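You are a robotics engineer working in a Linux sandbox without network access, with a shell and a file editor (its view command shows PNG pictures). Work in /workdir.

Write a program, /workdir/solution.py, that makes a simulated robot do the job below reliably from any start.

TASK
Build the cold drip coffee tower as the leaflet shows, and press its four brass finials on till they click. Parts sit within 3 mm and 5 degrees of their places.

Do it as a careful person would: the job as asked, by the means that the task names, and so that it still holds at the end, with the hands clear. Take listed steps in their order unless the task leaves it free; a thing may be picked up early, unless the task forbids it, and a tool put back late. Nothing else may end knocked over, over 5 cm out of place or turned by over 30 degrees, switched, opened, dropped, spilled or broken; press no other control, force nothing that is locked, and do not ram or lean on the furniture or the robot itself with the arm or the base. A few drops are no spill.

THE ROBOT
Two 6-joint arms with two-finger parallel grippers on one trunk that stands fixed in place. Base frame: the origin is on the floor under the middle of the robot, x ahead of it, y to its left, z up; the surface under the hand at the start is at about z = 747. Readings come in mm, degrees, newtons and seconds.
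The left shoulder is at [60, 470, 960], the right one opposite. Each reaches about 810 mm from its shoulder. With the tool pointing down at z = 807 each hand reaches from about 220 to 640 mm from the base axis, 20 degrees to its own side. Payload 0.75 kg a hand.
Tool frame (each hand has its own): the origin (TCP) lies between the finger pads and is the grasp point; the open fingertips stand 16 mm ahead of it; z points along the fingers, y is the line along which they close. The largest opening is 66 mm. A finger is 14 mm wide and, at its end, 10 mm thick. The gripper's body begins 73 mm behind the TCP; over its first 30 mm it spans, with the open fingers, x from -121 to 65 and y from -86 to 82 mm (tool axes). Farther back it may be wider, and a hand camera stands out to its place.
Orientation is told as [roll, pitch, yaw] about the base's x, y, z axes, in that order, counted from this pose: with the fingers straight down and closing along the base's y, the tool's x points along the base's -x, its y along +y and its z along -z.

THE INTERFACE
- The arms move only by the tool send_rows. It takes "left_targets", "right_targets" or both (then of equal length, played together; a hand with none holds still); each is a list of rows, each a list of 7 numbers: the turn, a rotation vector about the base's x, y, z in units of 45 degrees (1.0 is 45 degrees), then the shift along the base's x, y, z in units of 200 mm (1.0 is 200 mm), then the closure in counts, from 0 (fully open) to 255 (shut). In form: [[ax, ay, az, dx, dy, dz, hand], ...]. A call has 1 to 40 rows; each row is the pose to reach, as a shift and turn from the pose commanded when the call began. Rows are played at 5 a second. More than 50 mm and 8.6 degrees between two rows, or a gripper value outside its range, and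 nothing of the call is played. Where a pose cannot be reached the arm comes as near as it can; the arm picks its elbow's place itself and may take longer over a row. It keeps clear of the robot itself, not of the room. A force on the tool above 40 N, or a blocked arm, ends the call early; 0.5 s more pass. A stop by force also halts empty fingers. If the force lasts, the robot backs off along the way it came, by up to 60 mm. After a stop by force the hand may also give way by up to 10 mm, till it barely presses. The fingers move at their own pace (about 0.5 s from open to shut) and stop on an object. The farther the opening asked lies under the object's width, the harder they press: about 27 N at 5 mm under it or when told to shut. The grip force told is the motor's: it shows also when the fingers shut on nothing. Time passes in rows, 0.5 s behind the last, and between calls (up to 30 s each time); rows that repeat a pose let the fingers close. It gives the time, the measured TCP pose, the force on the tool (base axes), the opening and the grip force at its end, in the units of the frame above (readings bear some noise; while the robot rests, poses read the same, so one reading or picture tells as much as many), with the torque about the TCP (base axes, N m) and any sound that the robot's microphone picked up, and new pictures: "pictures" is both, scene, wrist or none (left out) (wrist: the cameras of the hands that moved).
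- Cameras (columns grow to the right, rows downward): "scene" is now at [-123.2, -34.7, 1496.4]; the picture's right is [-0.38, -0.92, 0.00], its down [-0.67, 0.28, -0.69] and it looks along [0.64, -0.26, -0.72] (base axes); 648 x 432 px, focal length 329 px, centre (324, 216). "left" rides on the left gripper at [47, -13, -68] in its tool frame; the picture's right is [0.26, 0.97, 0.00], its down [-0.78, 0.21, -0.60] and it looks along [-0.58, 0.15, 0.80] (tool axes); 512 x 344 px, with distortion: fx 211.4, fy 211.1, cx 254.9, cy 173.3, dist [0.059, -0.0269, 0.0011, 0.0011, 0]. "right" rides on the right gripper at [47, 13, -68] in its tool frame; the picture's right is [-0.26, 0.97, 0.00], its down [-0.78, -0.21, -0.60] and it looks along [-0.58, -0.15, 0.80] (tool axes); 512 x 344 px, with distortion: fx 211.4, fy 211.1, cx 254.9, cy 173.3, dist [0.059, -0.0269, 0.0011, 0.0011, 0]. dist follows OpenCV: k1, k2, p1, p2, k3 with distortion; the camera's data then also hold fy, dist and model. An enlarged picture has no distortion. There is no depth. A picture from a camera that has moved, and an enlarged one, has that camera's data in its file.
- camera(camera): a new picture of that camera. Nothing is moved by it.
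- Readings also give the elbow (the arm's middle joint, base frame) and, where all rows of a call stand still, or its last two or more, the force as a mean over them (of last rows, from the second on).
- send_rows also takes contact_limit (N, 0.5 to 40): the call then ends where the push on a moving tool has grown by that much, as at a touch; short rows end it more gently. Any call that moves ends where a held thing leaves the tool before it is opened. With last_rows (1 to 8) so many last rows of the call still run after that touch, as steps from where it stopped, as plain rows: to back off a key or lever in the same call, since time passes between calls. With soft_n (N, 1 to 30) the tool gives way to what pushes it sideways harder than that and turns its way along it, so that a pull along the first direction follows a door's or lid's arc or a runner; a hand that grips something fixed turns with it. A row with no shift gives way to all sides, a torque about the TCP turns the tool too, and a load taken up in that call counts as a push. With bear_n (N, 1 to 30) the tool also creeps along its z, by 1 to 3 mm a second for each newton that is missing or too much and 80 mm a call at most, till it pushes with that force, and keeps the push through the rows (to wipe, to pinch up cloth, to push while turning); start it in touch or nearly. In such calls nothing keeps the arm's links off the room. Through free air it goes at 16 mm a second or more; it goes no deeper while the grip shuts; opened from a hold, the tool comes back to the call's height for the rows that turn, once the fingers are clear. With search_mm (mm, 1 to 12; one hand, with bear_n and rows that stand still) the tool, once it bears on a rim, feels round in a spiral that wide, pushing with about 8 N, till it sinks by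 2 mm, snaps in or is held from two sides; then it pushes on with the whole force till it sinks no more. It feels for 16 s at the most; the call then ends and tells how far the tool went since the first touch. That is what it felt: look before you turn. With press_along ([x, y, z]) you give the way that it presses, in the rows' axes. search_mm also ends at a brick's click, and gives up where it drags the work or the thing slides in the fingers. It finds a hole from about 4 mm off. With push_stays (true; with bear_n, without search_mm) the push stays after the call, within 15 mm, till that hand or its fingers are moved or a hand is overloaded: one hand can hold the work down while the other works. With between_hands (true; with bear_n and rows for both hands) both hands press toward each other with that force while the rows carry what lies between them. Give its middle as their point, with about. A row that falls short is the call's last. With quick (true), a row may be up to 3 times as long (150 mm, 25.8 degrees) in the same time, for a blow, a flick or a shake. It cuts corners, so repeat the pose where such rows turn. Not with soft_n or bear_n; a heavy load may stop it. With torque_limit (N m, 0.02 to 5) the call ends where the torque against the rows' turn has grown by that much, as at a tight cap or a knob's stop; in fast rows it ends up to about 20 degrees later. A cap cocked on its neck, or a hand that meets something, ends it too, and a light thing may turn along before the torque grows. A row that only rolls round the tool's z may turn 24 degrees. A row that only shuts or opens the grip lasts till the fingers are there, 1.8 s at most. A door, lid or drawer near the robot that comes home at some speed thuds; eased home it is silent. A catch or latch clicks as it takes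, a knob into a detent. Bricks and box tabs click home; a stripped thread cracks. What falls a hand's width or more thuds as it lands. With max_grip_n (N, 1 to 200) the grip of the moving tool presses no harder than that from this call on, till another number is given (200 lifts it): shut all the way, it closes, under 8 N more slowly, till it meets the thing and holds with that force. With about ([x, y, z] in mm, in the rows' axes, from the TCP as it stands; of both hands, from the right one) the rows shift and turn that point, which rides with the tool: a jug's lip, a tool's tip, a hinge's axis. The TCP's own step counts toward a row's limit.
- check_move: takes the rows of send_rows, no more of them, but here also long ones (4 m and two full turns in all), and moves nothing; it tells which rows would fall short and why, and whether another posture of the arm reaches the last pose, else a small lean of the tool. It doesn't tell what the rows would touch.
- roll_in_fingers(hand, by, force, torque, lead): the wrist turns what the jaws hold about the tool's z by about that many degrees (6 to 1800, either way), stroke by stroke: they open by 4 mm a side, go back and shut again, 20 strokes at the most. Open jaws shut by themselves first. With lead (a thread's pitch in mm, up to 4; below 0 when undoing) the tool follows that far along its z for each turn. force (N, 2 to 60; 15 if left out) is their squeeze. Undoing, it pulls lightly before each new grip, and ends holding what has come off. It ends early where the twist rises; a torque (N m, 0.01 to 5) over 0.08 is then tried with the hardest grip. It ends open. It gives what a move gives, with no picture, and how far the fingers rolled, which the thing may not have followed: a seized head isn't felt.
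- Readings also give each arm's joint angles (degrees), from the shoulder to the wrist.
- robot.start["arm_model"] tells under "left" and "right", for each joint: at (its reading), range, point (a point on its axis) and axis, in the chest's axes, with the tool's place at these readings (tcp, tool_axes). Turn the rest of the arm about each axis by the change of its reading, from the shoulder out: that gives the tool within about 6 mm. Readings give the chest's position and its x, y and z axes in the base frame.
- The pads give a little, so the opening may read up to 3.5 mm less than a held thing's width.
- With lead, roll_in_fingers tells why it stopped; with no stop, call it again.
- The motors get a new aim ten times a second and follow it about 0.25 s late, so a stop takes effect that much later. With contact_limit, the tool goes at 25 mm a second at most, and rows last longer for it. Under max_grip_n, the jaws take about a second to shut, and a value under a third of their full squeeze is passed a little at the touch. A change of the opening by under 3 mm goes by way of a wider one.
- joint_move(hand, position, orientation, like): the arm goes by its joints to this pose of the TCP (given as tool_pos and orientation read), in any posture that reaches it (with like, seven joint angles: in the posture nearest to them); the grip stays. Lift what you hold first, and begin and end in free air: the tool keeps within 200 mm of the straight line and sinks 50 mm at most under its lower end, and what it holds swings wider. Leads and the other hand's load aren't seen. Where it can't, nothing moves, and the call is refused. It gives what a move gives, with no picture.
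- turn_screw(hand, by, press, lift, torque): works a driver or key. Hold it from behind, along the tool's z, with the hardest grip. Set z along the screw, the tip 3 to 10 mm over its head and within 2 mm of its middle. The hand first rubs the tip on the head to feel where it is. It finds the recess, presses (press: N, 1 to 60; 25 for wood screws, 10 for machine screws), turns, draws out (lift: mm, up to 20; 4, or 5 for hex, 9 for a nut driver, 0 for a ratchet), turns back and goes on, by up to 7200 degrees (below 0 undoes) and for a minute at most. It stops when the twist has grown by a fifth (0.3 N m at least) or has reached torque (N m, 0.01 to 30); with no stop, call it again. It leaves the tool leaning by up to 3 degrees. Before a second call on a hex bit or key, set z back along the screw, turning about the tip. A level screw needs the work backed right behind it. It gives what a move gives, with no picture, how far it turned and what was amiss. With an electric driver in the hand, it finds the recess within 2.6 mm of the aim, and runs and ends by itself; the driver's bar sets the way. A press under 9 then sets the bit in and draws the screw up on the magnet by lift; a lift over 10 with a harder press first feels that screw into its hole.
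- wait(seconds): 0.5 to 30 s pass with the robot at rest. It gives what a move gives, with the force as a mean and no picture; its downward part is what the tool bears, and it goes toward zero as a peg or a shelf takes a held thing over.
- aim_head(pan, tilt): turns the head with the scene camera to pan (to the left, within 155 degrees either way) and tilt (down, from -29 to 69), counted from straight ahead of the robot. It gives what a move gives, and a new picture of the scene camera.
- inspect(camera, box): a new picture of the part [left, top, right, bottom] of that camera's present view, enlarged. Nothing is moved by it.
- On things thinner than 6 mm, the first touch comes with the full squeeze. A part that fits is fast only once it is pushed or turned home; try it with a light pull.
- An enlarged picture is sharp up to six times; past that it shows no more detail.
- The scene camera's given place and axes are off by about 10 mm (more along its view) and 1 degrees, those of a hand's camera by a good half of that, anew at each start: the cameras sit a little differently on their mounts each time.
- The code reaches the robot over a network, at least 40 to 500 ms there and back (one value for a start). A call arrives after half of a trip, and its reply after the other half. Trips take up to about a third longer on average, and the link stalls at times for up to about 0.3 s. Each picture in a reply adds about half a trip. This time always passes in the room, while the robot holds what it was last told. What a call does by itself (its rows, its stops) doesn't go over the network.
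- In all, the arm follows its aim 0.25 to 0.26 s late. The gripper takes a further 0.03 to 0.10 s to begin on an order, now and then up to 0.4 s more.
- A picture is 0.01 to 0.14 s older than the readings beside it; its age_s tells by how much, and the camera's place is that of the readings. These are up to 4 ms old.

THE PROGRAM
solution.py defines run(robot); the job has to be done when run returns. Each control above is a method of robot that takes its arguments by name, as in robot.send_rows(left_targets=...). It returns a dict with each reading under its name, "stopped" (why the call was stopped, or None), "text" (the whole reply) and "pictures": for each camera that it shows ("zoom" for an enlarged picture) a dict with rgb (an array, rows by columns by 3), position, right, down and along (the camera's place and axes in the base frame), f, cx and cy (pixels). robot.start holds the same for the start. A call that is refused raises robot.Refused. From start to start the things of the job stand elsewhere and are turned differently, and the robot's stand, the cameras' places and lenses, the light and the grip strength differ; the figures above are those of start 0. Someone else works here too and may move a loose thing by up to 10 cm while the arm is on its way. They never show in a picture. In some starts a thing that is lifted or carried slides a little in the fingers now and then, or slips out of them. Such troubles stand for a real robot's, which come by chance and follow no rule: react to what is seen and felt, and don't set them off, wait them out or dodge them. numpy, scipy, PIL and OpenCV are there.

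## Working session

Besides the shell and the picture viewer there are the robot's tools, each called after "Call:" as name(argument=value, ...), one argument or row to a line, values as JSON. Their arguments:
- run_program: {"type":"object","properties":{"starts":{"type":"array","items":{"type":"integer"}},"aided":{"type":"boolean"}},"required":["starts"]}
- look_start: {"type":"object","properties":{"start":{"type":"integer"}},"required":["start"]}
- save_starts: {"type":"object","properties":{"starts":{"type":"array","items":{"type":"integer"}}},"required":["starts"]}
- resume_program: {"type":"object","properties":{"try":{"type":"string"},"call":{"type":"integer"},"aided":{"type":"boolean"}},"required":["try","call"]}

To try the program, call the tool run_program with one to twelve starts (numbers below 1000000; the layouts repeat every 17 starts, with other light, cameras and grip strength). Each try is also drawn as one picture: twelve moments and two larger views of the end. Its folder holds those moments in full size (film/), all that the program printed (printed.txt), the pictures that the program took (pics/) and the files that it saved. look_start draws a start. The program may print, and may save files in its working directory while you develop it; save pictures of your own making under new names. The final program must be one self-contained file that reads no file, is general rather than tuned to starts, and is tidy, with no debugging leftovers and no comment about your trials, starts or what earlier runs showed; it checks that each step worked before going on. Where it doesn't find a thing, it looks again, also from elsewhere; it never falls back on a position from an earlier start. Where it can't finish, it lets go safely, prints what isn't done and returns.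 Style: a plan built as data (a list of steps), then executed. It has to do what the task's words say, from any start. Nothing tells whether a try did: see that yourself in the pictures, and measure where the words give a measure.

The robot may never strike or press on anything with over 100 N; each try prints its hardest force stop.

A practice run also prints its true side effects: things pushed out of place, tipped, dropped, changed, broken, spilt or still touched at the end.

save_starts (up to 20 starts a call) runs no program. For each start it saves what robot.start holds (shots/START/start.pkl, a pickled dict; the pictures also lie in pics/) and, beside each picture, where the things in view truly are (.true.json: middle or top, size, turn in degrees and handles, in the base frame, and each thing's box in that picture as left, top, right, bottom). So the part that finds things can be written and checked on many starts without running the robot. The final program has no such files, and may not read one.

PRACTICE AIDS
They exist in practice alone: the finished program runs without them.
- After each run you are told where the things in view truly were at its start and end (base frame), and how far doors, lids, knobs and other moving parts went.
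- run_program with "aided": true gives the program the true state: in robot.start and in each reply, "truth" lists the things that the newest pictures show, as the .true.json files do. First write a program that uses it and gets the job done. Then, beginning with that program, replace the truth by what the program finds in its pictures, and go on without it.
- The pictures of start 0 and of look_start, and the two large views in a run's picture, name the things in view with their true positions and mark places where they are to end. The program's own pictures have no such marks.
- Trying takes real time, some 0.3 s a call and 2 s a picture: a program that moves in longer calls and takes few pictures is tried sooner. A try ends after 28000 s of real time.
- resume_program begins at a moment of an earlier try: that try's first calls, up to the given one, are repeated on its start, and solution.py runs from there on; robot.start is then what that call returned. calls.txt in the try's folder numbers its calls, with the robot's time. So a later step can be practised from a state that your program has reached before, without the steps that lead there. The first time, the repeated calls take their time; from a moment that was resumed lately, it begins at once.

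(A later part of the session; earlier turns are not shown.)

Call:
run_program(
  starts=[182,183,184,185,186,187,188,189,190,191,192,198],
)

```text
start 182: the program ran to its end; ended at 1499 s after 795 calls; force stops 0; side effects: none; picture: runs/035_start182/film.png
truly, at the start (base frame, mm): tower base middle [423.0, 17.0, 765.0], turned 1.0 degrees; long pillar middle [670.0, -166.0, 823.0], turned -110.0 degrees; short pillar middle [621.0, -149.0, 799.0], turned -110.0 degrees; long pillar middle [653.0, -213.0, 823.0], turned -110.0 degrees; short pillar middle [604.0, -196.0, 799.0], turned -110.0 degrees; long pillar middle [636.0, -260.0, 823.0], turned -110.0 degrees; short pillar middle [587.0, -243.0, 799.0], turned -110.0 degrees; long pillar middle [619.0, -307.0, 823.0], turned -110.0 degrees; short pillar middle [570.0, -290.0, 799.0], turned -110.0 degrees; square wooden plate middle [432.0, 245.0, 766.0], turned -104.0 degrees; square wooden plate middle [587.0, 206.0, 766.0], turned -104.0 degrees; small glass carafe middle [349.0, -298.0, 779.0], turned 59.0 degrees; coffee chamber middle [556.0, 61.0, 784.0], turned 117.0 degrees; white filter middle [563.0, -28.0, 770.0], turned 117.0 degrees; blue water jar middle [460.0, -295.0, 819.0], turned -86.0 degrees; wooden jar lid middle [410.0, -427.0, 760.0], turned 178.0 degrees
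truly, at the end (base frame, mm): tower base middle [423.0, 17.0, 765.0], turned 1.0 degrees; long pillar middle [376.0, -31.0, 833.0], turned -110.0 degrees; short pillar middle [473.0, -29.0, 925.0], turned -78.0 degrees; long pillar middle [374.0, 65.0, 833.0], turned -69.0 degrees; short pillar middle [374.0, 65.0, 925.0], turned -119.0 degrees; short pillar middle [377.0, -31.0, 925.0], turned -109.0 degrees; square wooden plate middle [423.0, 18.0, 878.0], turned -179.0 degrees; square wooden plate middle [423.0, 18.0, 954.0], turned -89.0 degrees; small glass carafe middle [423.0, 19.0, 799.0], turned 139.0 degrees; coffee chamber middle [424.0, 17.0, 876.0], turned 157.0 degrees; white filter middle [424.0, 19.0, 884.0], turned 69.0 degrees; blue water jar middle [423.0, 18.0, 973.0], turned -38.0 degrees; wooden jar lid middle [424.0, 18.0, 1025.0], turned -150.0 degrees; drip needle middle [424.0, 18.0, 1001.0], turned -70.0 degrees; brass finial middle [374.0, 65.0, 969.0], turned -51.0 degrees; brass finial middle [473.0, -29.0, 969.0], turned -29.0 degrees
The tower is built.
calls 795 t 1499.3 cpu 482 MB 183

start 183: the program ran to its end; ended at 1672 s after 829 calls; force stops 0; side effects: none; picture: runs/035_start183/film.png
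truly, at the start (base frame, mm): tower base middle [467.0, -13.0, 765.0], turned -74.0 degrees; long pillar middle [678.0, -245.0, 823.0], turned -105.0 degrees; short pillar middle [627.0, -231.0, 799.0], turned -105.0 degrees; long pillar middle [664.0, -293.0, 823.0], turned -105.0 degrees; short pillar middle [614.0, -279.0, 799.0], turned -105.0 degrees; long pillar middle [651.0, -341.0, 823.0], turned -105.0 degrees; short pillar middle [601.0, -327.0, 799.0], turned -105.0 degrees; long pillar middle [638.0, -389.0, 823.0], turned -105.0 degrees; short pillar middle [588.0, -376.0, 799.0], turned -105.0 degrees; square wooden plate middle [445.0, 179.0, 766.0], turned -87.0 degrees; square wooden plate middle [605.0, 187.0, 766.0], turned -87.0 degrees; small glass carafe middle [400.0, -283.0, 779.0], turned 150.0 degrees; coffee chamber middle [646.0, -112.0, 784.0], turned -170.0 degrees; white filter middle [352.0, -387.0, 770.0], turned -50.0 degrees; blue water jar middle [505.0, -296.0, 819.0], turned -90.0 degrees; wooden jar lid middle [431.0, -476.0, 760.0], turned 65.0 degrees
truly, at the end (base frame, mm): tower base middle [467.0, -13.0, 765.0], turned -74.0 degrees; long pillar middle [434.0, -72.0, 833.0], turned -84.0 degrees; short pillar middle [526.0, -46.0, 925.0], turned -45.0 degrees; long pillar middle [408.0, 20.0, 833.0], turned -66.0 degrees; short pillar middle [434.0, -72.0, 925.0], turned -45.0 degrees; long pillar middle [526.0, -46.0, 833.0], turned -75.0 degrees; short pillar middle [408.0, 20.0, 925.0], turned -123.0 degrees; long pillar middle [500.0, 46.0, 833.0], turned -64.0 degrees; short pillar middle [500.0, 46.0, 925.0], turned -135.0 degrees; square wooden plate middle [467.0, -13.0, 954.0], turned -74.0 degrees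; square wooden plate middle [467.0, -13.0, 878.0], turned -74.0 degrees; small glass carafe middle [468.0, -12.0, 799.0], turned -165.0 degrees; coffee chamber middle [467.0, -12.0, 876.0], turned -174.0 degrees; white filter middle [467.0, -13.0, 884.0], turned 35.0 degrees; blue water jar middle [467.0, -13.0, 973.0], turned -55.0 degrees; wooden jar lid middle [468.0, -13.0, 1025.0], turned 115.0 degrees
Setback: the finial is not where it was.
The tower is built.
calls 829 t 1671.9 cpu 493 MB 183

start 184: the program ran to its end; ended at 1627 s after 840 calls; force stops 0; side effects: none; picture: runs/035_start184/film.png
truly, at the start (base frame, mm): tower base middle [425.0, -39.0, 765.0], turned 155.0 degrees; long pillar middle [605.0, -215.0, 823.0], turned -90.0 degrees; short pillar middle [553.0, -215.0, 799.0], turned -90.0 degrees; long pillar middle [605.0, -265.0, 823.0], turned -90.0 degrees; short pillar middle [553.0, -265.0, 799.0], turned -90.0 degrees; long pillar middle [606.0, -315.0, 823.0], turned -90.0 degrees; short pillar middle [554.0, -315.0, 799.0], turned -90.0 degrees; long pillar middle [606.0, -365.0, 823.0], turned -90.0 degrees; short pillar middle [554.0, -365.0, 799.0], turned -90.0 degrees; square wooden plate middle [376.0, 182.0, 766.0], turned -89.0 degrees; square wooden plate middle [536.0, 184.0, 766.0], turned -89.0 degrees; small glass carafe middle [713.0, -284.0, 779.0], turned 152.0 degrees; coffee chamber middle [576.0, -49.0, 784.0], turned 98.0 degrees; white filter middle [568.0, -447.0, 770.0], turned 73.0 degrees; blue water jar middle [460.0, -291.0, 819.0], turned -85.0 degrees; wooden jar lid middle [340.0, -254.0, 760.0], turned 76.0 degrees
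truly, at the end (base frame, mm): tower base middle [425.0, -39.0, 765.0], turned 155.0 degrees; short pillar middle [450.0, -103.0, 925.0], turned -126.0 degrees; long pillar middle [362.0, -63.0, 833.0], turned -114.0 degrees; short pillar middle [362.0, -63.0, 925.0], turned -65.0 degrees; long pillar middle [449.0, -103.0, 833.0], turned -64.0 degrees; short pillar middle [402.0, 25.0, 925.0], turned -114.0 degrees; long pillar middle [402.0, 25.0, 833.0], turned -74.0 degrees; square wooden plate middle [426.0, -39.0, 954.0], turned -25.0 degrees; square wooden plate middle [425.0, -39.0, 878.0], turned -115.0 degrees; small glass carafe middle [426.0, -38.0, 799.0], turned -162.0 degrees; coffee chamber middle [425.0, -38.0, 876.0], turned 44.0 degrees; white filter middle [424.0, -38.0, 884.0], turned 98.0 degrees; blue water jar middle [426.0, -39.0, 973.0], turned -64.0 degrees; wooden jar lid middle [426.0, -39.0, 1025.0], turned 24.0 degrees; drip needle middle [426.0, -39.0, 1001.0], turned -115.0 degrees; brass finial middle [450.0, -103.0, 969.0], turned 20.0 degrees
The tower is built.
calls 840 t 1627.1 cpu 568 MB 183

start 185: the program ran to its end; ended at 1625 s after 854 calls; force stops 0; side effects: none; picture: runs/035_start185/film.png
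truly, at the start (base frame, mm): tower base middle [474.0, -47.0, 765.0], turned 71.0 degrees; long pillar middle [597.0, -230.0, 823.0], turned -83.0 degrees; short pillar middle [545.0, -236.0, 799.0], turned -83.0 degrees; long pillar middle [603.0, -280.0, 823.0], turned -83.0 degrees; short pillar middle [551.0, -286.0, 799.0], turned -83.0 degrees; long pillar middle [608.0, -330.0, 823.0], turned -83.0 degrees; short pillar middle [557.0, -336.0, 799.0], turned -83.0 degrees; long pillar middle [614.0, -379.0, 823.0], turned -83.0 degrees; short pillar middle [563.0, -385.0, 799.0], turned -83.0 degrees; square wooden plate middle [396.0, 142.0, 766.0], turned -92.0 degrees; square wooden plate middle [556.0, 137.0, 766.0], turned -92.0 degrees; small glass carafe middle [567.0, -496.0, 779.0], turned 151.0 degrees; coffee chamber middle [692.0, -203.0, 784.0], turned 110.0 degrees; white filter middle [323.0, -385.0, 770.0], turned 77.0 degrees; blue water jar middle [405.0, -315.0, 819.0], turned -96.0 degrees; wooden jar lid middle [297.0, -39.0, 760.0], turned -12.0 degrees
truly, at the end (base frame, mm): tower base middle [474.0, -47.0, 765.0], turned 71.0 degrees; long pillar middle [414.0, -77.0, 833.0], turned -69.0 degrees; short pillar middle [414.0, -77.0, 925.0], turned -68.0 degrees; long pillar middle [505.0, -108.0, 833.0], turned -96.0 degrees; short pillar middle [505.0, -107.0, 925.0], turned -79.0 degrees; long pillar middle [444.0, 14.0, 833.0], turned -72.0 degrees; short pillar middle [445.0, 14.0, 925.0], turned -72.0 degrees; square wooden plate middle [474.0, -47.0, 954.0], turned -109.0 degrees; square wooden plate middle [475.0, -47.0, 878.0], turned -109.0 degrees; small glass carafe middle [475.0, -46.0, 799.0], turned -157.0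 degrees; coffee chamber middle [474.0, -48.0, 876.0], turned 131.0 degrees; white filter middle [473.0, -47.0, 884.0], turned 137.0 degrees; blue water jar middle [474.0, -45.0, 973.0], turned -64.0 degrees; wooden jar lid middle [475.0, -45.0, 1025.0], turned 49.0 degrees; drip needle middle [475.0, -45.0, 1001.0], turned -86.0 degrees; brass finial middle [414.0, -77.0, 969.0], turned 137.0 degrees
Setback: the left arm was stopped: stopped in row 11 (left hand): the held thing left the tool; the commanded pose is now the measured one.
The finial has slipped out.
The tower is built.
calls 854 t 1625.2 cpu 518 MB 183

start 186: the program ran to its end; ended at 1668 s after 847 calls; force stops 0; side effects: none; picture: runs/035_start186/film.png
truly, at the start (base frame, mm): tower base middle [538.0, 1.0, 765.0], turned -99.0 degrees; long pillar middle [674.0, -136.0, 823.0], turned -93.0 degrees; short pillar middle [622.0, -133.0, 799.0], turned -93.0 degrees; long pillar middle [672.0, -186.0, 823.0], turned -93.0 degrees; short pillar middle [620.0, -183.0, 799.0], turned -93.0 degrees; long pillar middle [669.0, -236.0, 823.0], turned -93.0 degrees; short pillar middle [617.0, -233.0, 799.0], turned -93.0 degrees; long pillar middle [667.0, -286.0, 823.0], turned -93.0 degrees; short pillar middle [615.0, -283.0, 799.0], turned -93.0 degrees; square wooden plate middle [386.0, 236.0, 766.0], turned -98.0 degrees; square wooden plate middle [544.0, 212.0, 766.0], turned -98.0 degrees; small glass carafe middle [298.0, -372.0, 779.0], turned -91.0 degrees; coffee chamber middle [567.0, -367.0, 784.0], turned 79.0 degrees; white filter middle [467.0, -384.0, 770.0], turned 156.0 degrees; blue water jar middle [386.0, -251.0, 819.0], turned -89.0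 degrees; wooden jar lid middle [344.0, -64.0, 760.0], turned -81.0 degrees
truly, at the end (base frame, mm): tower base middle [538.0, 1.0, 765.0], turned -99.0 degrees; long pillar middle [484.0, -39.0, 833.0], turned -89.0 degrees; short pillar middle [484.0, -39.0, 925.0], turned -99.0 degrees; short pillar middle [499.0, 56.0, 925.0], turned -48.0 degrees; long pillar middle [498.0, 56.0, 833.0], turned -60.0 degrees; square wooden plate middle [539.0, 1.0, 954.0], turned -9.0 degrees; square wooden plate middle [538.0, 1.0, 878.0], turned -99.0 degrees; small glass carafe middle [539.0, 2.0, 799.0], turned -140.0 degrees; coffee chamber middle [538.0, 1.0, 876.0], turned -180.0 degrees; white filter middle [537.0, 0.0, 884.0], turned 116.0 degrees; blue water jar middle [538.0, 1.0, 973.0], turned -17.0 degrees; wooden jar lid middle [539.0, 1.0, 1025.0], turned -25.0 degrees; drip needle middle [539.0, 1.0, 1001.0], turned -68.0 degrees; brass finial middle [578.0, -54.0, 969.0], turned 177.0 degrees; brass finial middle [593.0, 40.0, 969.0], turned 176.0 degrees; brass finial middle [499.0, 56.0, 969.0], turned -12.0 degrees
The tower is built.
calls 847 t 1668.2 cpu 445 MB 183

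start 187: the program ran to its end; ended at 1840 s after 831 calls; force stops 0; side effects: none; picture: runs/035_start187/film.png
truly, at the start (base frame, mm): tower base middle [418.0, -111.0, 765.0], turned 102.0 degrees; long pillar middle [614.0, -304.0, 823.0], turned -90.0 degrees; short pillar middle [562.0, -305.0, 799.0], turned -90.0 degrees; long pillar middle [614.0, -354.0, 823.0], turned -90.0 degrees; short pillar middle [562.0, -355.0, 799.0], turned -90.0 degrees; long pillar middle [614.0, -404.0, 823.0], turned -90.0 degrees; short pillar middle [562.0, -405.0, 799.0], turned -90.0 degrees; long pillar middle [615.0, -454.0, 823.0], turned -90.0 degrees; short pillar middle [563.0, -455.0, 799.0], turned -90.0 degrees; square wooden plate middle [385.0, 72.0, 766.0], turned -88.0 degrees; square wooden plate middle [545.0, 78.0, 766.0], turned -88.0 degrees; small glass carafe middle [298.0, -554.0, 779.0], turned 147.0 degrees; coffee chamber middle [592.0, -178.0, 784.0], turned -43.0 degrees; white filter middle [325.0, -326.0, 770.0], turned 116.0 degrees; blue water jar middle [454.0, -379.0, 819.0], turned -95.0 degrees; wooden jar lid middle [471.0, -534.0, 760.0], turned 165.0 degrees
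truly, at the end (base frame, mm): tower base middle [418.0, -111.0, 765.0], turned 102.0 degrees; long pillar middle [381.0, -169.0, 833.0], turned -57.0 degrees; short pillar middle [382.0, -169.0, 925.0], turned -49.0 degrees; long pillar middle [361.0, -75.0, 833.0], turned -75.0 degrees; short pillar middle [361.0, -75.0, 925.0], turned -88.0 degrees; short pillar middle [475.0, -148.0, 925.0], turned -98.0 degrees; long pillar middle [455.0, -54.0, 833.0], turned -76.0 degrees; short pillar middle [455.0, -54.0, 925.0], turned -88.0 degrees; square wooden plate middle [418.0, -111.0, 878.0], turned -167.0 degrees; square wooden plate middle [418.0, -111.0, 954.0], turned -78.0 degrees; small glass carafe middle [418.0, -110.0, 799.0], turned -142.0 degrees; coffee chamber middle [418.0, -112.0, 876.0], turned -21.0 degrees; white filter middle [417.0, -111.0, 884.0], turned 128.0 degrees; blue water jar middle [418.0, -112.0, 973.0], turned -57.0 degrees; wooden jar lid middle [419.0, -111.0, 1025.0], turned 165.0 degrees; drip needle middle [419.0, -111.0, 1001.0], turned -56.0 degrees
The tower is built.
calls 831 t 1839.4 cpu 521 MB 183

start 188: the program ran to its end; ended at 1809 s after 937 calls; force stops 0; side effects: none; picture: runs/035_start188/film.png
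truly, at the start (base frame, mm): tower base middle [477.0, 60.0, 765.0], turned -69.0 degrees; long pillar middle [647.0, -108.0, 823.0], turned -93.0 degrees; short pillar middle [595.0, -105.0, 799.0], turned -93.0 degrees; long pillar middle [644.0, -158.0, 823.0], turned -93.0 degrees; short pillar middle [593.0, -155.0, 799.0], turned -93.0 degrees; long pillar middle [642.0, -208.0, 823.0], turned -93.0 degrees; short pillar middle [590.0, -205.0, 799.0], turned -93.0 degrees; long pillar middle [639.0, -258.0, 823.0], turned -93.0 degrees; short pillar middle [587.0, -255.0, 799.0], turned -93.0 degrees; square wooden plate middle [480.0, 244.0, 766.0], turned -83.0 degrees; square wooden plate middle [639.0, 264.0, 766.0], turned -83.0 degrees; small glass carafe middle [507.0, -396.0, 779.0], turned -173.0 degrees; coffee chamber middle [719.0, -269.0, 784.0], turned -85.0 degrees; white filter middle [360.0, -86.0, 770.0], turned -1.0 degrees; blue water jar middle [463.0, -193.0, 819.0], turned -105.0 degrees; wooden jar lid middle [642.0, -365.0, 760.0], turned -180.0 degrees
truly, at the end (base frame, mm): tower base middle [477.0, 60.0, 765.0], turned -69.0 degrees; long pillar middle [505.0, 122.0, 833.0], turned -50.0 degrees; short pillar middle [416.0, 88.0, 925.0], turned -28.0 degrees; long pillar middle [450.0, -2.0, 833.0], turned -71.0 degrees; short pillar middle [451.0, -2.0, 925.0], turned -99.0 degrees; long pillar middle [416.0, 88.0, 833.0], turned -59.0 degrees; short pillar middle [505.0, 122.0, 925.0], turned -129.0 degrees; square wooden plate middle [478.0, 60.0, 878.0], turned -69.0 degrees; square wooden plate middle [478.0, 61.0, 954.0], turned -69.0 degrees; small glass carafe middle [478.0, 61.0, 799.0], turned -112.0 degrees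; coffee chamber middle [477.0, 61.0, 876.0], turned -54.0 degrees; white filter middle [477.0, 60.0, 884.0], turned 4.0 degrees; blue water jar middle [478.0, 61.0, 973.0], turned -19.0 degrees; wooden jar lid middle [478.0, 60.0, 1025.0], turned 153.0 degrees; drip needle middle [478.0, 61.0, 1001.0], turned -79.0 degrees; brass finial middle [416.0, 88.0, 969.0], turned -28.0 degrees
Setback: the filter is not where it was.
Setback: the needle is not where it was.
Setback: the needle is not where it was.
The tower is built.
calls 937 t 1809.4 cpu 517 MB 183

start 189: the program ran to its end; ended at 1532 s after 817 calls; force stops 0; side effects: none; picture: runs/035_start189/film.png
truly, at the start (base frame, mm): tower base middle [436.0, -54.0, 765.0], turned 14.0 degrees; long pillar middle [729.0, -185.0, 823.0], turned -108.0 degrees; short pillar middle [680.0, -168.0, 799.0], turned -108.0 degrees; long pillar middle [713.0, -232.0, 823.0], turned -108.0 degrees; short pillar middle [664.0, -216.0, 799.0], turned -108.0 degrees; long pillar middle [698.0, -280.0, 823.0], turned -108.0 degrees; short pillar middle [648.0, -263.0, 799.0], turned -108.0 degrees; long pillar middle [682.0, -327.0, 823.0], turned -108.0 degrees; short pillar middle [633.0, -311.0, 799.0], turned -108.0 degrees; square wooden plate middle [385.0, 179.0, 766.0], turned -86.0 degrees; square wooden plate middle [545.0, 191.0, 766.0], turned -86.0 degrees; small glass carafe middle [447.0, -457.0, 779.0], turned -152.0 degrees; coffee chamber middle [582.0, 13.0, 784.0], turned -157.0 degrees; white filter middle [358.0, -225.0, 770.0], turned 14.0 degrees; blue water jar middle [479.0, -307.0, 819.0], turned -100.0 degrees; wooden jar lid middle [369.0, -341.0, 760.0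], turned -71.0 degrees
truly, at the end (base frame, mm): tower base middle [436.0, -54.0, 765.0], turned 14.0 degrees; long pillar middle [401.0, -113.0, 833.0], turned -15.0 degrees; short pillar middle [402.0, -113.0, 925.0], turned -88.0 degrees; long pillar middle [378.0, -20.0, 833.0], turned -64.0 degrees; short pillar middle [378.0, -20.0, 925.0], turned -76.0 degrees; short pillar middle [494.0, -90.0, 925.0], turned -86.0 degrees; long pillar middle [471.0, 4.0, 833.0], turned -67.0 degrees; short pillar middle [471.0, 4.0, 925.0], turned -73.0 degrees; square wooden plate middle [436.0, -55.0, 954.0], turned -166.0 degrees; square wooden plate middle [436.0, -55.0, 878.0], turned -166.0 degrees; small glass carafe middle [436.0, -53.0, 799.0], turned -127.0 degrees; coffee chamber middle [436.0, -55.0, 876.0], turned -142.0 degrees; white filter middle [435.0, -55.0, 884.0], turned 38.0 degrees; blue water jar middle [436.0, -55.0, 973.0], turned -77.0 degrees; wooden jar lid middle [436.0, -55.0, 1025.0], turned -76.0 degrees; drip needle middle [436.0, -55.0, 1001.0], turned -136.0 degrees
The tower is built.
calls 817 t 1531.5 cpu 459 MB 183

start 190: the program ran to its end; ended at 1782 s after 865 calls; force stops 0; side effects: none; picture: runs/035_start190/film.png
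truly, at the start (base frame, mm): tower base middle [430.0, -30.0, 765.0], turned -90.0 degrees; long pillar middle [743.0, -104.0, 823.0], turned -94.0 degrees; short pillar middle [692.0, -101.0, 799.0], turned -94.0 degrees; long pillar middle [740.0, -154.0, 823.0], turned -94.0 degrees; short pillar middle [688.0, -151.0, 799.0], turned -94.0 degrees; long pillar middle [737.0, -204.0, 823.0], turned -94.0 degrees; short pillar middle [685.0, -201.0, 799.0], turned -94.0 degrees; long pillar middle [734.0, -254.0, 823.0], turned -94.0 degrees; short pillar middle [682.0, -250.0, 799.0], turned -94.0 degrees; square wooden plate middle [373.0, 247.0, 766.0], turned -98.0 degrees; square wooden plate middle [532.0, 226.0, 766.0], turned -98.0 degrees; small glass carafe middle [350.0, -341.0, 779.0], turned -127.0 degrees; coffee chamber middle [302.0, 24.0, 784.0], turned -117.0 degrees; white filter middle [487.0, 105.0, 770.0], turned -2.0 degrees; blue water jar middle [511.0, -306.0, 819.0], turned -72.0 degrees; wooden jar lid middle [383.0, -174.0, 760.0], turned -93.0 degrees
truly, at the end (base frame, mm): tower base middle [430.0, -30.0, 765.0], turned -90.0 degrees; long pillar middle [382.0, -78.0, 833.0], turned -69.0 degrees; short pillar middle [383.0, -78.0, 925.0], turned -144.0 degrees; long pillar middle [383.0, 18.0, 833.0], turned -112.0 degrees; short pillar middle [383.0, 19.0, 925.0], turned -70.0 degrees; square wooden plate middle [431.0, -29.0, 954.0], turned -180.0 degrees; square wooden plate middle [430.0, -30.0, 878.0], turned 180.0 degrees; small glass carafe middle [431.0, -29.0, 799.0], turned -117.0 degrees; coffee chamber middle [430.0, -29.0, 876.0], turned -97.0 degrees; white filter middle [430.0, -30.0, 884.0], turned -3.0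 degrees; blue water jar middle [430.0, -30.0, 973.0], turned -41.0 degrees; wooden jar lid middle [431.0, -29.0, 1025.0], turned -153.0 degrees; drip needle middle [431.0, -30.0, 1001.0], turned -20.0 degrees; brass finial middle [479.0, 18.0, 969.0], turned 24.0 degrees; brass finial middle [383.0, -78.0, 969.0], turned -34.0 degrees; brass finial middle [479.0, -78.0, 969.0], turned -1.0 degrees
Setback: the lid is not where it was.
The tower is built.
calls 865 t 1782.4 cpu 469 MB 183

start 191: the program ran to its end; ended at 1931 s after 863 calls; force stops 0; side effects: none; picture: runs/035_start191/film.png
truly, at the start (base frame, mm): tower base middle [488.0, 68.0, 765.0], turned -146.0 degrees; long pillar middle [664.0, -86.0, 823.0], turned -90.0 degrees; short pillar middle [612.0, -86.0, 799.0], turned -90.0 degrees; long pillar middle [664.0, -136.0, 823.0], turned -90.0 degrees; short pillar middle [612.0, -136.0, 799.0], turned -90.0 degrees; long pillar middle [664.0, -186.0, 823.0], turned -90.0 degrees; short pillar middle [612.0, -186.0, 799.0], turned -90.0 degrees; long pillar middle [664.0, -236.0, 823.0], turned -90.0 degrees; short pillar middle [612.0, -236.0, 799.0], turned -90.0 degrees; square wooden plate middle [367.0, 279.0, 766.0], turned -97.0 degrees; square wooden plate middle [526.0, 260.0, 766.0], turned -97.0 degrees; small glass carafe middle [353.0, -375.0, 779.0], turned -70.0 degrees; coffee chamber middle [611.0, -332.0, 784.0], turned 135.0 degrees; white filter middle [536.0, -102.0, 770.0], turned 108.0 degrees; blue water jar middle [417.0, -235.0, 819.0], turned -86.0 degrees; wooden jar lid middle [316.0, -86.0, 760.0], turned -27.0 degrees
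truly, at the end (base frame, mm): tower base middle [488.0, 68.0, 765.0], turned -146.0 degrees; long pillar middle [501.0, 135.0, 833.0], turned -47.0 degrees; short pillar middle [476.0, 2.0, 925.0], turned -83.0 degrees; long pillar middle [476.0, 1.0, 833.0], turned -76.0 degrees; short pillar middle [422.0, 80.0, 925.0], turned -64.0 degrees; long pillar middle [422.0, 81.0, 833.0], turned -67.0 degrees; long pillar middle [555.0, 56.0, 833.0], turned -79.0 degrees; short pillar middle [501.0, 135.0, 925.0], turned -126.0 degrees; square wooden plate middle [489.0, 69.0, 878.0], turned -146.0 degrees; square wooden plate middle [488.0, 68.0, 954.0], turned -146.0 degrees; small glass carafe middle [489.0, 69.0, 799.0], turned -95.0 degrees; coffee chamber middle [488.0, 68.0, 876.0], turned 178.0 degrees; white filter middle [488.0, 67.0, 884.0], turned 102.0 degrees; blue water jar middle [488.0, 69.0, 973.0], turned -57.0 degrees; wooden jar lid middle [489.0, 69.0, 1025.0], turned 20.0 degrees; drip needle middle [489.0, 69.0, 1001.0], turned -47.0 degrees
Setback: the chamber is not where it was.
The tower is built.
calls 863 t 1930.3 cpu 471 MB 183

start 192: the program ran to its end; ended at 1770 s after 875 calls; force stops 0; side effects: none; picture: runs/035_start192/film.png
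truly, at the start (base frame, mm): tower base middle [424.0, 62.0, 765.0], turned 36.0 degrees; long pillar middle [635.0, -50.0, 823.0], turned -85.0 degrees; short pillar middle [583.0, -55.0, 799.0], turned -85.0 degrees; long pillar middle [639.0, -100.0, 823.0], turned -85.0 degrees; short pillar middle [588.0, -105.0, 799.0], turned -85.0 degrees; long pillar middle [644.0, -150.0, 823.0], turned -85.0 degrees; short pillar middle [592.0, -154.0, 799.0], turned -85.0 degrees; long pillar middle [649.0, -200.0, 823.0], turned -85.0 degrees; short pillar middle [597.0, -204.0, 799.0], turned -85.0 degrees; square wooden plate middle [408.0, 306.0, 766.0], turned -89.0 degrees; square wooden plate middle [568.0, 310.0, 766.0], turned -89.0 degrees; small glass carafe middle [311.0, -323.0, 779.0], turned 59.0 degrees; coffee chamber middle [555.0, -319.0, 784.0], turned -176.0 degrees; white filter middle [347.0, -242.0, 770.0], turned -97.0 degrees; blue water jar middle [444.0, -206.0, 819.0], turned -95.0 degrees; wooden jar lid middle [316.0, -139.0, 760.0], turned -97.0 degrees
truly, at the end (base frame, mm): tower base middle [424.0, 62.0, 765.0], turned 36.0 degrees; long pillar middle [414.0, -5.0, 833.0], turned -84.0 degrees; short pillar middle [414.0, -5.0, 925.0], turned -65.0 degrees; long pillar middle [357.0, 73.0, 833.0], turned -65.0 degrees; short pillar middle [358.0, 73.0, 925.0], turned -64.0 degrees; long pillar middle [434.0, 130.0, 833.0], turned -53.0 degrees; short pillar middle [434.0, 130.0, 925.0], turned -99.0 degrees; square wooden plate middle [424.0, 63.0, 954.0], turned -144.0 degrees; square wooden plate middle [424.0, 62.0, 878.0], turned -144.0 degrees; small glass carafe middle [425.0, 63.0, 799.0], turned 143.0 degrees; coffee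 chamber middle [424.0, 61.0, 876.0], turned 160.0 degrees; blue water jar middle [424.0, 63.0, 973.0], turned -5.0 degrees; wooden jar lid middle [424.0, 63.0, 1025.0], turned -65.0 degrees; drip needle middle [424.0, 64.0, 1001.0], turned -76.0 degrees; brass finial middle [414.0, -5.0, 969.0], turned 163.0 degrees; brass finial middle [434.0, 130.0, 969.0], turned -61.0 degrees
Setback: the chamber is not where it was.
The tower is built.
calls 875 t 1770.3 cpu 499 MB 183

start 198: the program ran to its end; ended at 1585 s after 837 calls; force stops 0; side effects: none; picture: runs/035_start198/film.png
truly, at the start (base frame, mm): tower base middle [474.0, 5.0, 765.0], turned -105.0 degrees; long pillar middle [606.0, -140.0, 823.0], turned -90.0 degrees; short pillar middle [554.0, -140.0, 799.0], turned -90.0 degrees; long pillar middle [606.0, -190.0, 823.0], turned -90.0 degrees; short pillar middle [554.0, -190.0, 799.0], turned -90.0 degrees; long pillar middle [606.0, -240.0, 823.0], turned -90.0 degrees; short pillar middle [554.0, -240.0, 799.0], turned -90.0 degrees; long pillar middle [606.0, -290.0, 823.0], turned -90.0 degrees; short pillar middle [554.0, -290.0, 799.0], turned -90.0 degrees; square wooden plate middle [394.0, 259.0, 766.0], turned -103.0 degrees; square wooden plate middle [550.0, 223.0, 766.0], turned -103.0 degrees; small glass carafe middle [421.0, -426.0, 779.0], turned 6.0 degrees; coffee chamber middle [700.0, -171.0, 784.0], turned -93.0 degrees; white filter middle [335.0, -115.0, 770.0], turned -124.0 degrees; blue water jar middle [460.0, -246.0, 819.0], turned -91.0 degrees; wooden jar lid middle [656.0, -386.0, 760.0], turned -10.0 degrees
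truly, at the end (base frame, mm): tower base middle [474.0, 5.0, 765.0], turned -105.0 degrees; long pillar middle [416.0, -29.0, 833.0], turned -66.0 degrees; short pillar middle [509.0, -54.0, 925.0], turned -135.0 degrees; long pillar middle [509.0, -54.0, 833.0], turned -85.0 degrees; short pillar middle [416.0, -30.0, 925.0], turned -35.0 degrees; long pillar middle [441.0, 63.0, 833.0], turned -66.0 degrees; short pillar middle [441.0, 63.0, 925.0], turned -124.0 degrees; square wooden plate middle [475.0, 4.0, 954.0], turned -15.0 degrees; square wooden plate middle [476.0, 5.0, 878.0], turned -105.0 degrees; small glass carafe middle [475.0, 6.0, 799.0], turned 11.0 degrees; coffee chamber middle [475.0, 6.0, 876.0], turned -77.0 degrees; white filter middle [475.0, 5.0, 884.0], turned -139.0 degrees; blue water jar middle [475.0, 5.0, 973.0], turned -96.0 degrees; wooden jar lid middle [475.0, 6.0, 1025.0], turned 45.0 degrees; drip needle middle [474.0, 5.0, 1001.0], turned -54.0 degrees; brass finial middle [416.0, -30.0, 969.0], turned 59.0 degrees
The tower is built.
calls 837 t 1584.7 cpu 492 MB 183
```

```bash
cd /workdir; for r in runs/035_start*; do echo "$r snaps $(grep -c '^#.*heard: snap' $r/log.txt) other: $(grep '^#.*heard' $r/log.txt | grep -v snap | sed 's/.*heard/heard/' | cut -c1-30 | tr '\n' ' ') $(grep 'FREE needle' $r/log.txt | tail -1 | cut -c1-70) $(grep pinned $r/log.txt | tr '\n' ' ')"; done; echo; grep -nE "^>> (pick|place|find|set|pin|in_)|==|!!|guesses" runs/035_start188/log.txt | awk '/filter|needle|!!|pinned|guesses|lid/' | cut -c1-190
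```

```text
runs/035_start182 snaps 4 other:    == FREE needle q0.67 part-seat [1.1 1.  0.7] lean 0.4 corr [-0.6  0. 
runs/035_start183 snaps 4 other:    == FREE needle q0.62 part-seat [0.7 0.5 0.5] lean 0.1 corr [-0.5  0.   == pinned True [590. 372. 747.]L0 
runs/035_start184 snaps 4 other:    == FREE needle q0.80 part-seat [-0.6  0.2  0.6] lean 0.6 corr [-0.1  
runs/035_start185 snaps 4 other:    == FREE needle q0.74 part-seat [0.7 1.  0.3] lean 0.7 corr [-1.5  0.   == pinned True [504. 307. 747.]L0 
runs/035_start186 snaps 4 other:    == FREE needle q0.61 part-seat [1.1 2.3 0.5] lean 1.6 corr [-1.9  2. 
runs/035_start187 snaps 4 other:    == FREE needle q0.77 part-seat [ 2.2 -0.1  0.9] lean 1.4 corr [ 1.4  
runs/035_start188 snaps 4 other:    == FREE needle q0.66 part-seat [1.  0.9 0.5] lean 0.8 corr [-0.8  1.   == pinned True [ 406. -161.  747.]L0   == pinned True [ 451. -249.  753.]L1   == pinned True [ 451. -249.  754.]L1 
runs/035_start189 snaps 4 other:    == FREE needle q0.80 part-seat [-1.3  0.5  0.4] lean 1.2 corr [ 1.   
runs/035_start190 snaps 4 other:    == FREE needle q0.76 part-seat [-1.6  1.5  0.4] lean 1.7 corr [-2.2    == pinned True [ 311. -150.  747.]L0 
runs/035_start191 snaps 4 other:    == FREE needle q0.75 part-seat [-1.1  0.6  0.4] lean 1.4 corr [-1.2    == pinned True [ 492. -332.  764.]L76 
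runs/035_start192 snaps 4 other:    == FREE needle q0.81 part-seat [0.7 1.5 0.4] lean 0.8 corr [-1.4  1.   == pinned True [ 611. -419.  765.]L77 
runs/035_start198 snaps 4 other:    == FREE needle q0.72 part-seat [-0.7  0.1  0.7] lean 0.5 corr [-0.5  

394:>> pick filter left tilt 28 h 39.5 jaw 28.6 cost 0.9 at [363.6 -83.9 748.1] (cpu 243)
399:!! Setback in pick the filter is not where it was
400:!! Setback in bring the filter is not where it was
404:>> find_again filter (cpu 243)
406:  guesses [349] scene 0.93[ 393. -156.  766.]L106 0.86[ 405. -161.  747.]L0 0.26[ 431. -169.  772.]L106 0.24[ 403. -211.  851.]L106 0.17[ 430. -210.  816.]L0 (cpu 249)
413:  guesses [350] scene 0.93[ 393. -157.  766.]L106 0.81[ 406. -161.  747.]L0 0.18[ 428. -170.  778.]L106 0.00[364. -84. 748.]L0 0.00[480.  64. 861.]L0 (cpu 252)
414:  guesses [353] right 0.91[ 405. -161.  747.]L0 0.26[ 401. -166.  766.]L106 0.21[ 433. -173.  825.]L106 0.15[ 400. -159.  766.]L106 0.01[364. -84. 748.]L0 (cpu 256)
415:  guesses [357] left 0.89[ 398. -150.  766.]L106 0.81[ 405. -161.  747.]L0 0.12[ 453. -126.  825.]L106 0.00[364. -84. 748.]L0 0.00[480.  64. 861.]L0 (cpu 259)
429:  == pinned True [ 406. -161.  747.]L0
431:>> pick filter left tilt 41 h 39.5 jaw 28.6 cost 2.2 at [ 405.5 -161.1  747.4] (cpu 263)
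456:>> place filter seat [479.8  64.2 860.8] (cpu 264)
462:  == held filter q0.67 part-seat [-0.2  1.6 71.3] lean 0.8 corr [ 0.3  0.5  1.2 -0.4 -0.6  0. ]
469:  == held filter q0.60 part-seat [ 0.1 -0.8 62.7] lean 0.1 corr [ 0.3  0.6  1.2 -0.3 -0.5  0.1]
481:  == held filter q0.46 part-seat [-1.8 -0.1 16.1] lean 2.5 corr [-0.9  2.   0.2  1.8  1.4  0. ]
487:  == FREE filter q0.77 part-seat [-2.3 -1.3  0. ] lean 1.7 corr [-2.4 -0.8  0.1 -0.1  1.7 -0. ]
952:>> pick lid right tilt 46 h 15.5 jaw 38 cost 5.7 at [ 649.3 -360.1  747.2] (cpu 439)
968:>> place lid seat [ 481.4   65.1 1012.2] (cpu 441)
974:  == held lid q0.53 part-seat [-0.6 -0.8 26.5] lean 1.3 corr [ 0.2  1.7  0.6  1.  -1.1  0.1]
979:  == held lid q0.44 part-seat [-0.3 -0.4 15.3] lean 0.6 corr [ 0.1  1.6  0.5  0.8 -1.1  0. ]
991:  == held lid q0.58 part-seat [ 1.4  2.  -0.1] lean 2.7 corr [ 0.2  4.1 -0.1  2.8 -0.6  0.1]
998:  == FREE lid q0.59 part-seat [-0.7 -0.4 -0.6] lean 0.1 corr [-0.5 -0.5 -0.6 -0.  -0.1  0. ]
1000:>> pick needle right tilt 62 h 93 jaw 33 cost 2.6 at [ 453.6 -250.2  751.6] (cpu 454)
1006:!! Setback in pick the needle is not where it was
1007:!! Setback in bring the needle is not where it was
1011:>> find_again needle (cpu 456)
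1016:  guesses [860] scene 0.86[ 457. -251.  749.]L0 0.85[ 454. -250.  752.]L0 0.84[ 454. -250.  752.]L1 0.33[ 624. -248.  758.]L86 0.23[ 473. -258.  752.]L0 (cpu 465)
1023:  guesses [861] scene 0.83[ 454. -250.  752.]L0 0.82[ 453. -251.  752.]L1 0.80[ 457. -252.  749.]L0 0.13[ 480. -261.  747.]L0 0.12[ 435. -243.  753.]L0 (cpu 468)
1024:  guesses [864] right 0.57[ 453. -251.  752.]L1 0.55[ 456. -250.  747.]L0 0.54[ 455. -251.  752.]L0 0.00[480.  64. 947.]L0 (cpu 470)
1025:  guesses [868] left 0.82[ 457. -256.  749.]L0 0.81[ 453. -251.  752.]L1 0.81[ 455. -252.  752.]L0 0.42[ 429. -211.  809.]L86 0.25[ 474. -282.  809.]L86 (cpu 473)
1039:  == pinned True [ 451. -249.  753.]L1
1042:>> pick needle right tilt 62 h 93 jaw 33 cost 2.7 at [ 450.8 -249.4  753.1] (cpu 476)
1048:!! Setback in pick the needle is not where it was
1049:!! Setback in bring the needle is not where it was
1053:>> find_again needle (cpu 476)
1058:  guesses [883] scene 0.87[ 456. -251.  749.]L0 0.86[ 454. -250.  752.]L0 0.84[ 451. -249.  753.]L1 0.35[ 627. -259.  758.]L86 0.22[ 477. -259.  747.]L0 (cpu 485)
1065:  guesses [884] scene 0.81[ 457. -252.  749.]L0 0.81[ 451. -249.  753.]L1 0.79[ 454. -250.  752.]L0 0.12[ 481. -261.  747.]L0 0.12[ 435. -243.  753.]L0 (cpu 490)
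1066:  guesses [887] right 0.58[ 451. -249.  753.]L1 0.54[ 454. -251.  752.]L0 0.54[ 456. -250.  747.]L0 0.00[480.  64. 947.]L0 (cpu 495)
1067:  guesses [891] left 0.80[ 451. -249.  753.]L1 0.79[ 454. -252.  752.]L0 0.77[ 457. -255.  749.]L0 0.41[ 429. -210.  809.]L86 0.23[ 474. -282.  809.]L86 (cpu 499)
1081:  == pinned True [ 451. -249.  754.]L1
1084:>> pick needle right tilt 62 h 93 jaw 33 cost 2.7 at [ 450.6 -249.4  753.6] (cpu 503)
1099:>> place needle seat [479.9  64.5 946.9] (cpu 503)
1106:  == held needle q0.77 part-seat [  4.9   2.5 111.2] lean 2.3 corr [-2.1  3.9 -0.2  1.9  1.  -0. ]
1111:  == held needle q0.86 part-seat [  0.1   0.2 100.8] lean 0.2 corr [-2.   3.3 -0.4  1.7  1.   0. ]
1125:  == held needle q0.71 part-seat [2.2 2.2 0.7] lean 1.8 corr [-3.9  6.1 -0.2  2.8  1.9  0.1]
1132:  == FREE needle q0.66 part-seat [1.  0.9 0.5] lean 0.8 corr [-0.8  1.2  0.4  0.2  0.8  0.1]
```

```bash
cd /workdir; sed -n '1000,1006p;1042,1048p;1084,1098p' runs/035_start188/log.txt | cut -c1-200; cat ov.py; ls runs/035_start188/ov | tail -32 | tr '\n' ' '
```

```text
>> pick needle right tilt 62 h 93 jaw 33 cost 2.6 at [ 453.6 -250.2  751.6] (cpu 454)
#847 t1598 send r x3 p[ 477.5   59.6 1076.9] F[ -8.3 -12.1  -5.6] g32.3 0.1  
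#848 t1603 send r x16 p[ 449.3 -251.9 1030.9] F[9.1 6.6 0. ] g32.3 0.0  
#849 t1604 join r x0 p[ 429.4 -222.1  971.8] F[-0.3  2.8  3.1] g32.3 0.0  
#850 t1607 send r x12 p[ 450.  -254.2  905.1] F[2.1 0.2 4.8] g32.3 0.1  
  [851] right f211: rack 0.76/0.4/0.1
!! Setback in pick the needle is not where it was
>> pick needle right tilt 62 h 93 jaw 33 cost 2.7 at [ 450.8 -249.4  753.1] (cpu 476)
#870 t1661 send r x3 p[ 227.5 -498.7 1029.2] F[ 3.  -0.2  0.5] g32.3 0.0  
#871 t1664 send r x14 p[ 456.1 -365.9  927.9] F[-0.2 -0.3  4. ] g32.3 0.1  
#872 t1665 join r x0 p[ 463.7 -311.4  925.1] F[1.8 1.  3.7] g32.3 0.1  
#873 t1667 send r x7 p[ 448.  -254.6  907.3] F[3.1 0.7 5.2] g32.3 0.0  
  [874] right f211: stand 0.80/1.1/0.2 rack 0.72/0.7/0.0
!! Setback in pick the needle is not where it was
>> pick needle right tilt 62 h 93 jaw 33 cost 2.7 at [ 450.6 -249.4  753.6] (cpu 503)
#893 t1727 send r x3 p[ 227.6 -498.  1029.3] F[ 2.6 -0.7 -0.5] g32.3 0.1  
#894 t1730 send r x14 p[ 442.8 -331.5  926. ] F[ 0.9 -0.5  4.9] g32.3 0.0  
#895 t1732 join r x0 p[ 452.1 -291.7  923. ] F[2.1 0.5 4.8] g32.3 0.1  
#896 t1734 send r x7 p[ 448.2 -254.5  906.6] F[ 1.4 -0.2  5.4] g32.3 0.0  
  [897] right f211: rack 0.77/0.3/0.1 needl 0.82/2.2/1.0
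#898 t1736 send r x9 p[ 447.8 -253.5  878.8] F[2.5 0.2 4.7] g32.3 0.1  
  [899] right f211: needl 0.62/0.7/0.5
#900 t1738 send r x6 p[ 447.8 -253.9  864.3] F[ 2.2 -0.7  5.2] g32.3 0.0  
  [901] right f211: needl 0.72/0.4/0.1
#902 t1740 send r x4 p[ 448.2 -253.9  860.1] F[-0.1  0.4  4.8] g32.3 0.0  
#903 t1742 send r x4 p[ 448.5 -253.8  861.2] F[ 1.2 -0.2  3.7] g32.3 0.0  
#904 t1744 send r x8 p[ 448.3 -253.9  860.5] F[-1.8 -0.3  1.8] g16.0 31.5  
#905 t1747 send r x13 p[ 448.5 -254.8  918. ] F[-0.5 -0.8 -7.9] g16.0 31.0  
  [906] right f211: needl 0.64/1.9/0.5
import sys,glob,cv2,numpy as np
d=sys.argv[1]; ims=[]; W=int(sys.argv[2])
for n in sys.argv[3:]:
    f=glob.glob(f'runs/{d}/ov/{int(n):04d}_*')[0]; im=cv2.imread(f); im=cv2.resize(im,(W,W*2//3),interpolation=cv2.INTER_AREA); cv2.putText(im,f.split('/')[-1][:-4],(4,16),0,.55,(0,255,255),2); ims.append(im)
c=max(1,1320//W)
while len(ims)%c: ims.append(ims[0]*0)
cv2.imwrite('pics/ov.jpg',np.vstack([np.hstack(ims[i:i+c]) for i in range(0,len(ims),c)]),[1,90])
0828_scene.jpg 0829_right.jpg 0838_left.jpg 0839_scene.jpg 0840_right.jpg 0844_left.jpg 0845_scene.jpg 0846_right.jpg 0851_right.jpg 0863_right.jpg 0867_left.jpg 0868_left.jpg 0874_right.jpg 0886_right.jpg 0890_left.jpg 0891_left.jpg 0897_right.jpg 0899_right.jpg 0901_right.jpg 0906_right.jpg 0910_left.jpg 0911_scene.jpg 0912_right.jpg 0914_left.jpg 0915_scene.jpg 0916_right.jpg 0927_left.jpg 0928_scene.jpg 0929_right.jpg 0933_left.jpg 0934_scene.jpg 0935_right.jpg 
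```

```bash
cd /workdir; python3 ov.py 035_start188 440 851 874 897
```

```text
(no output)
```

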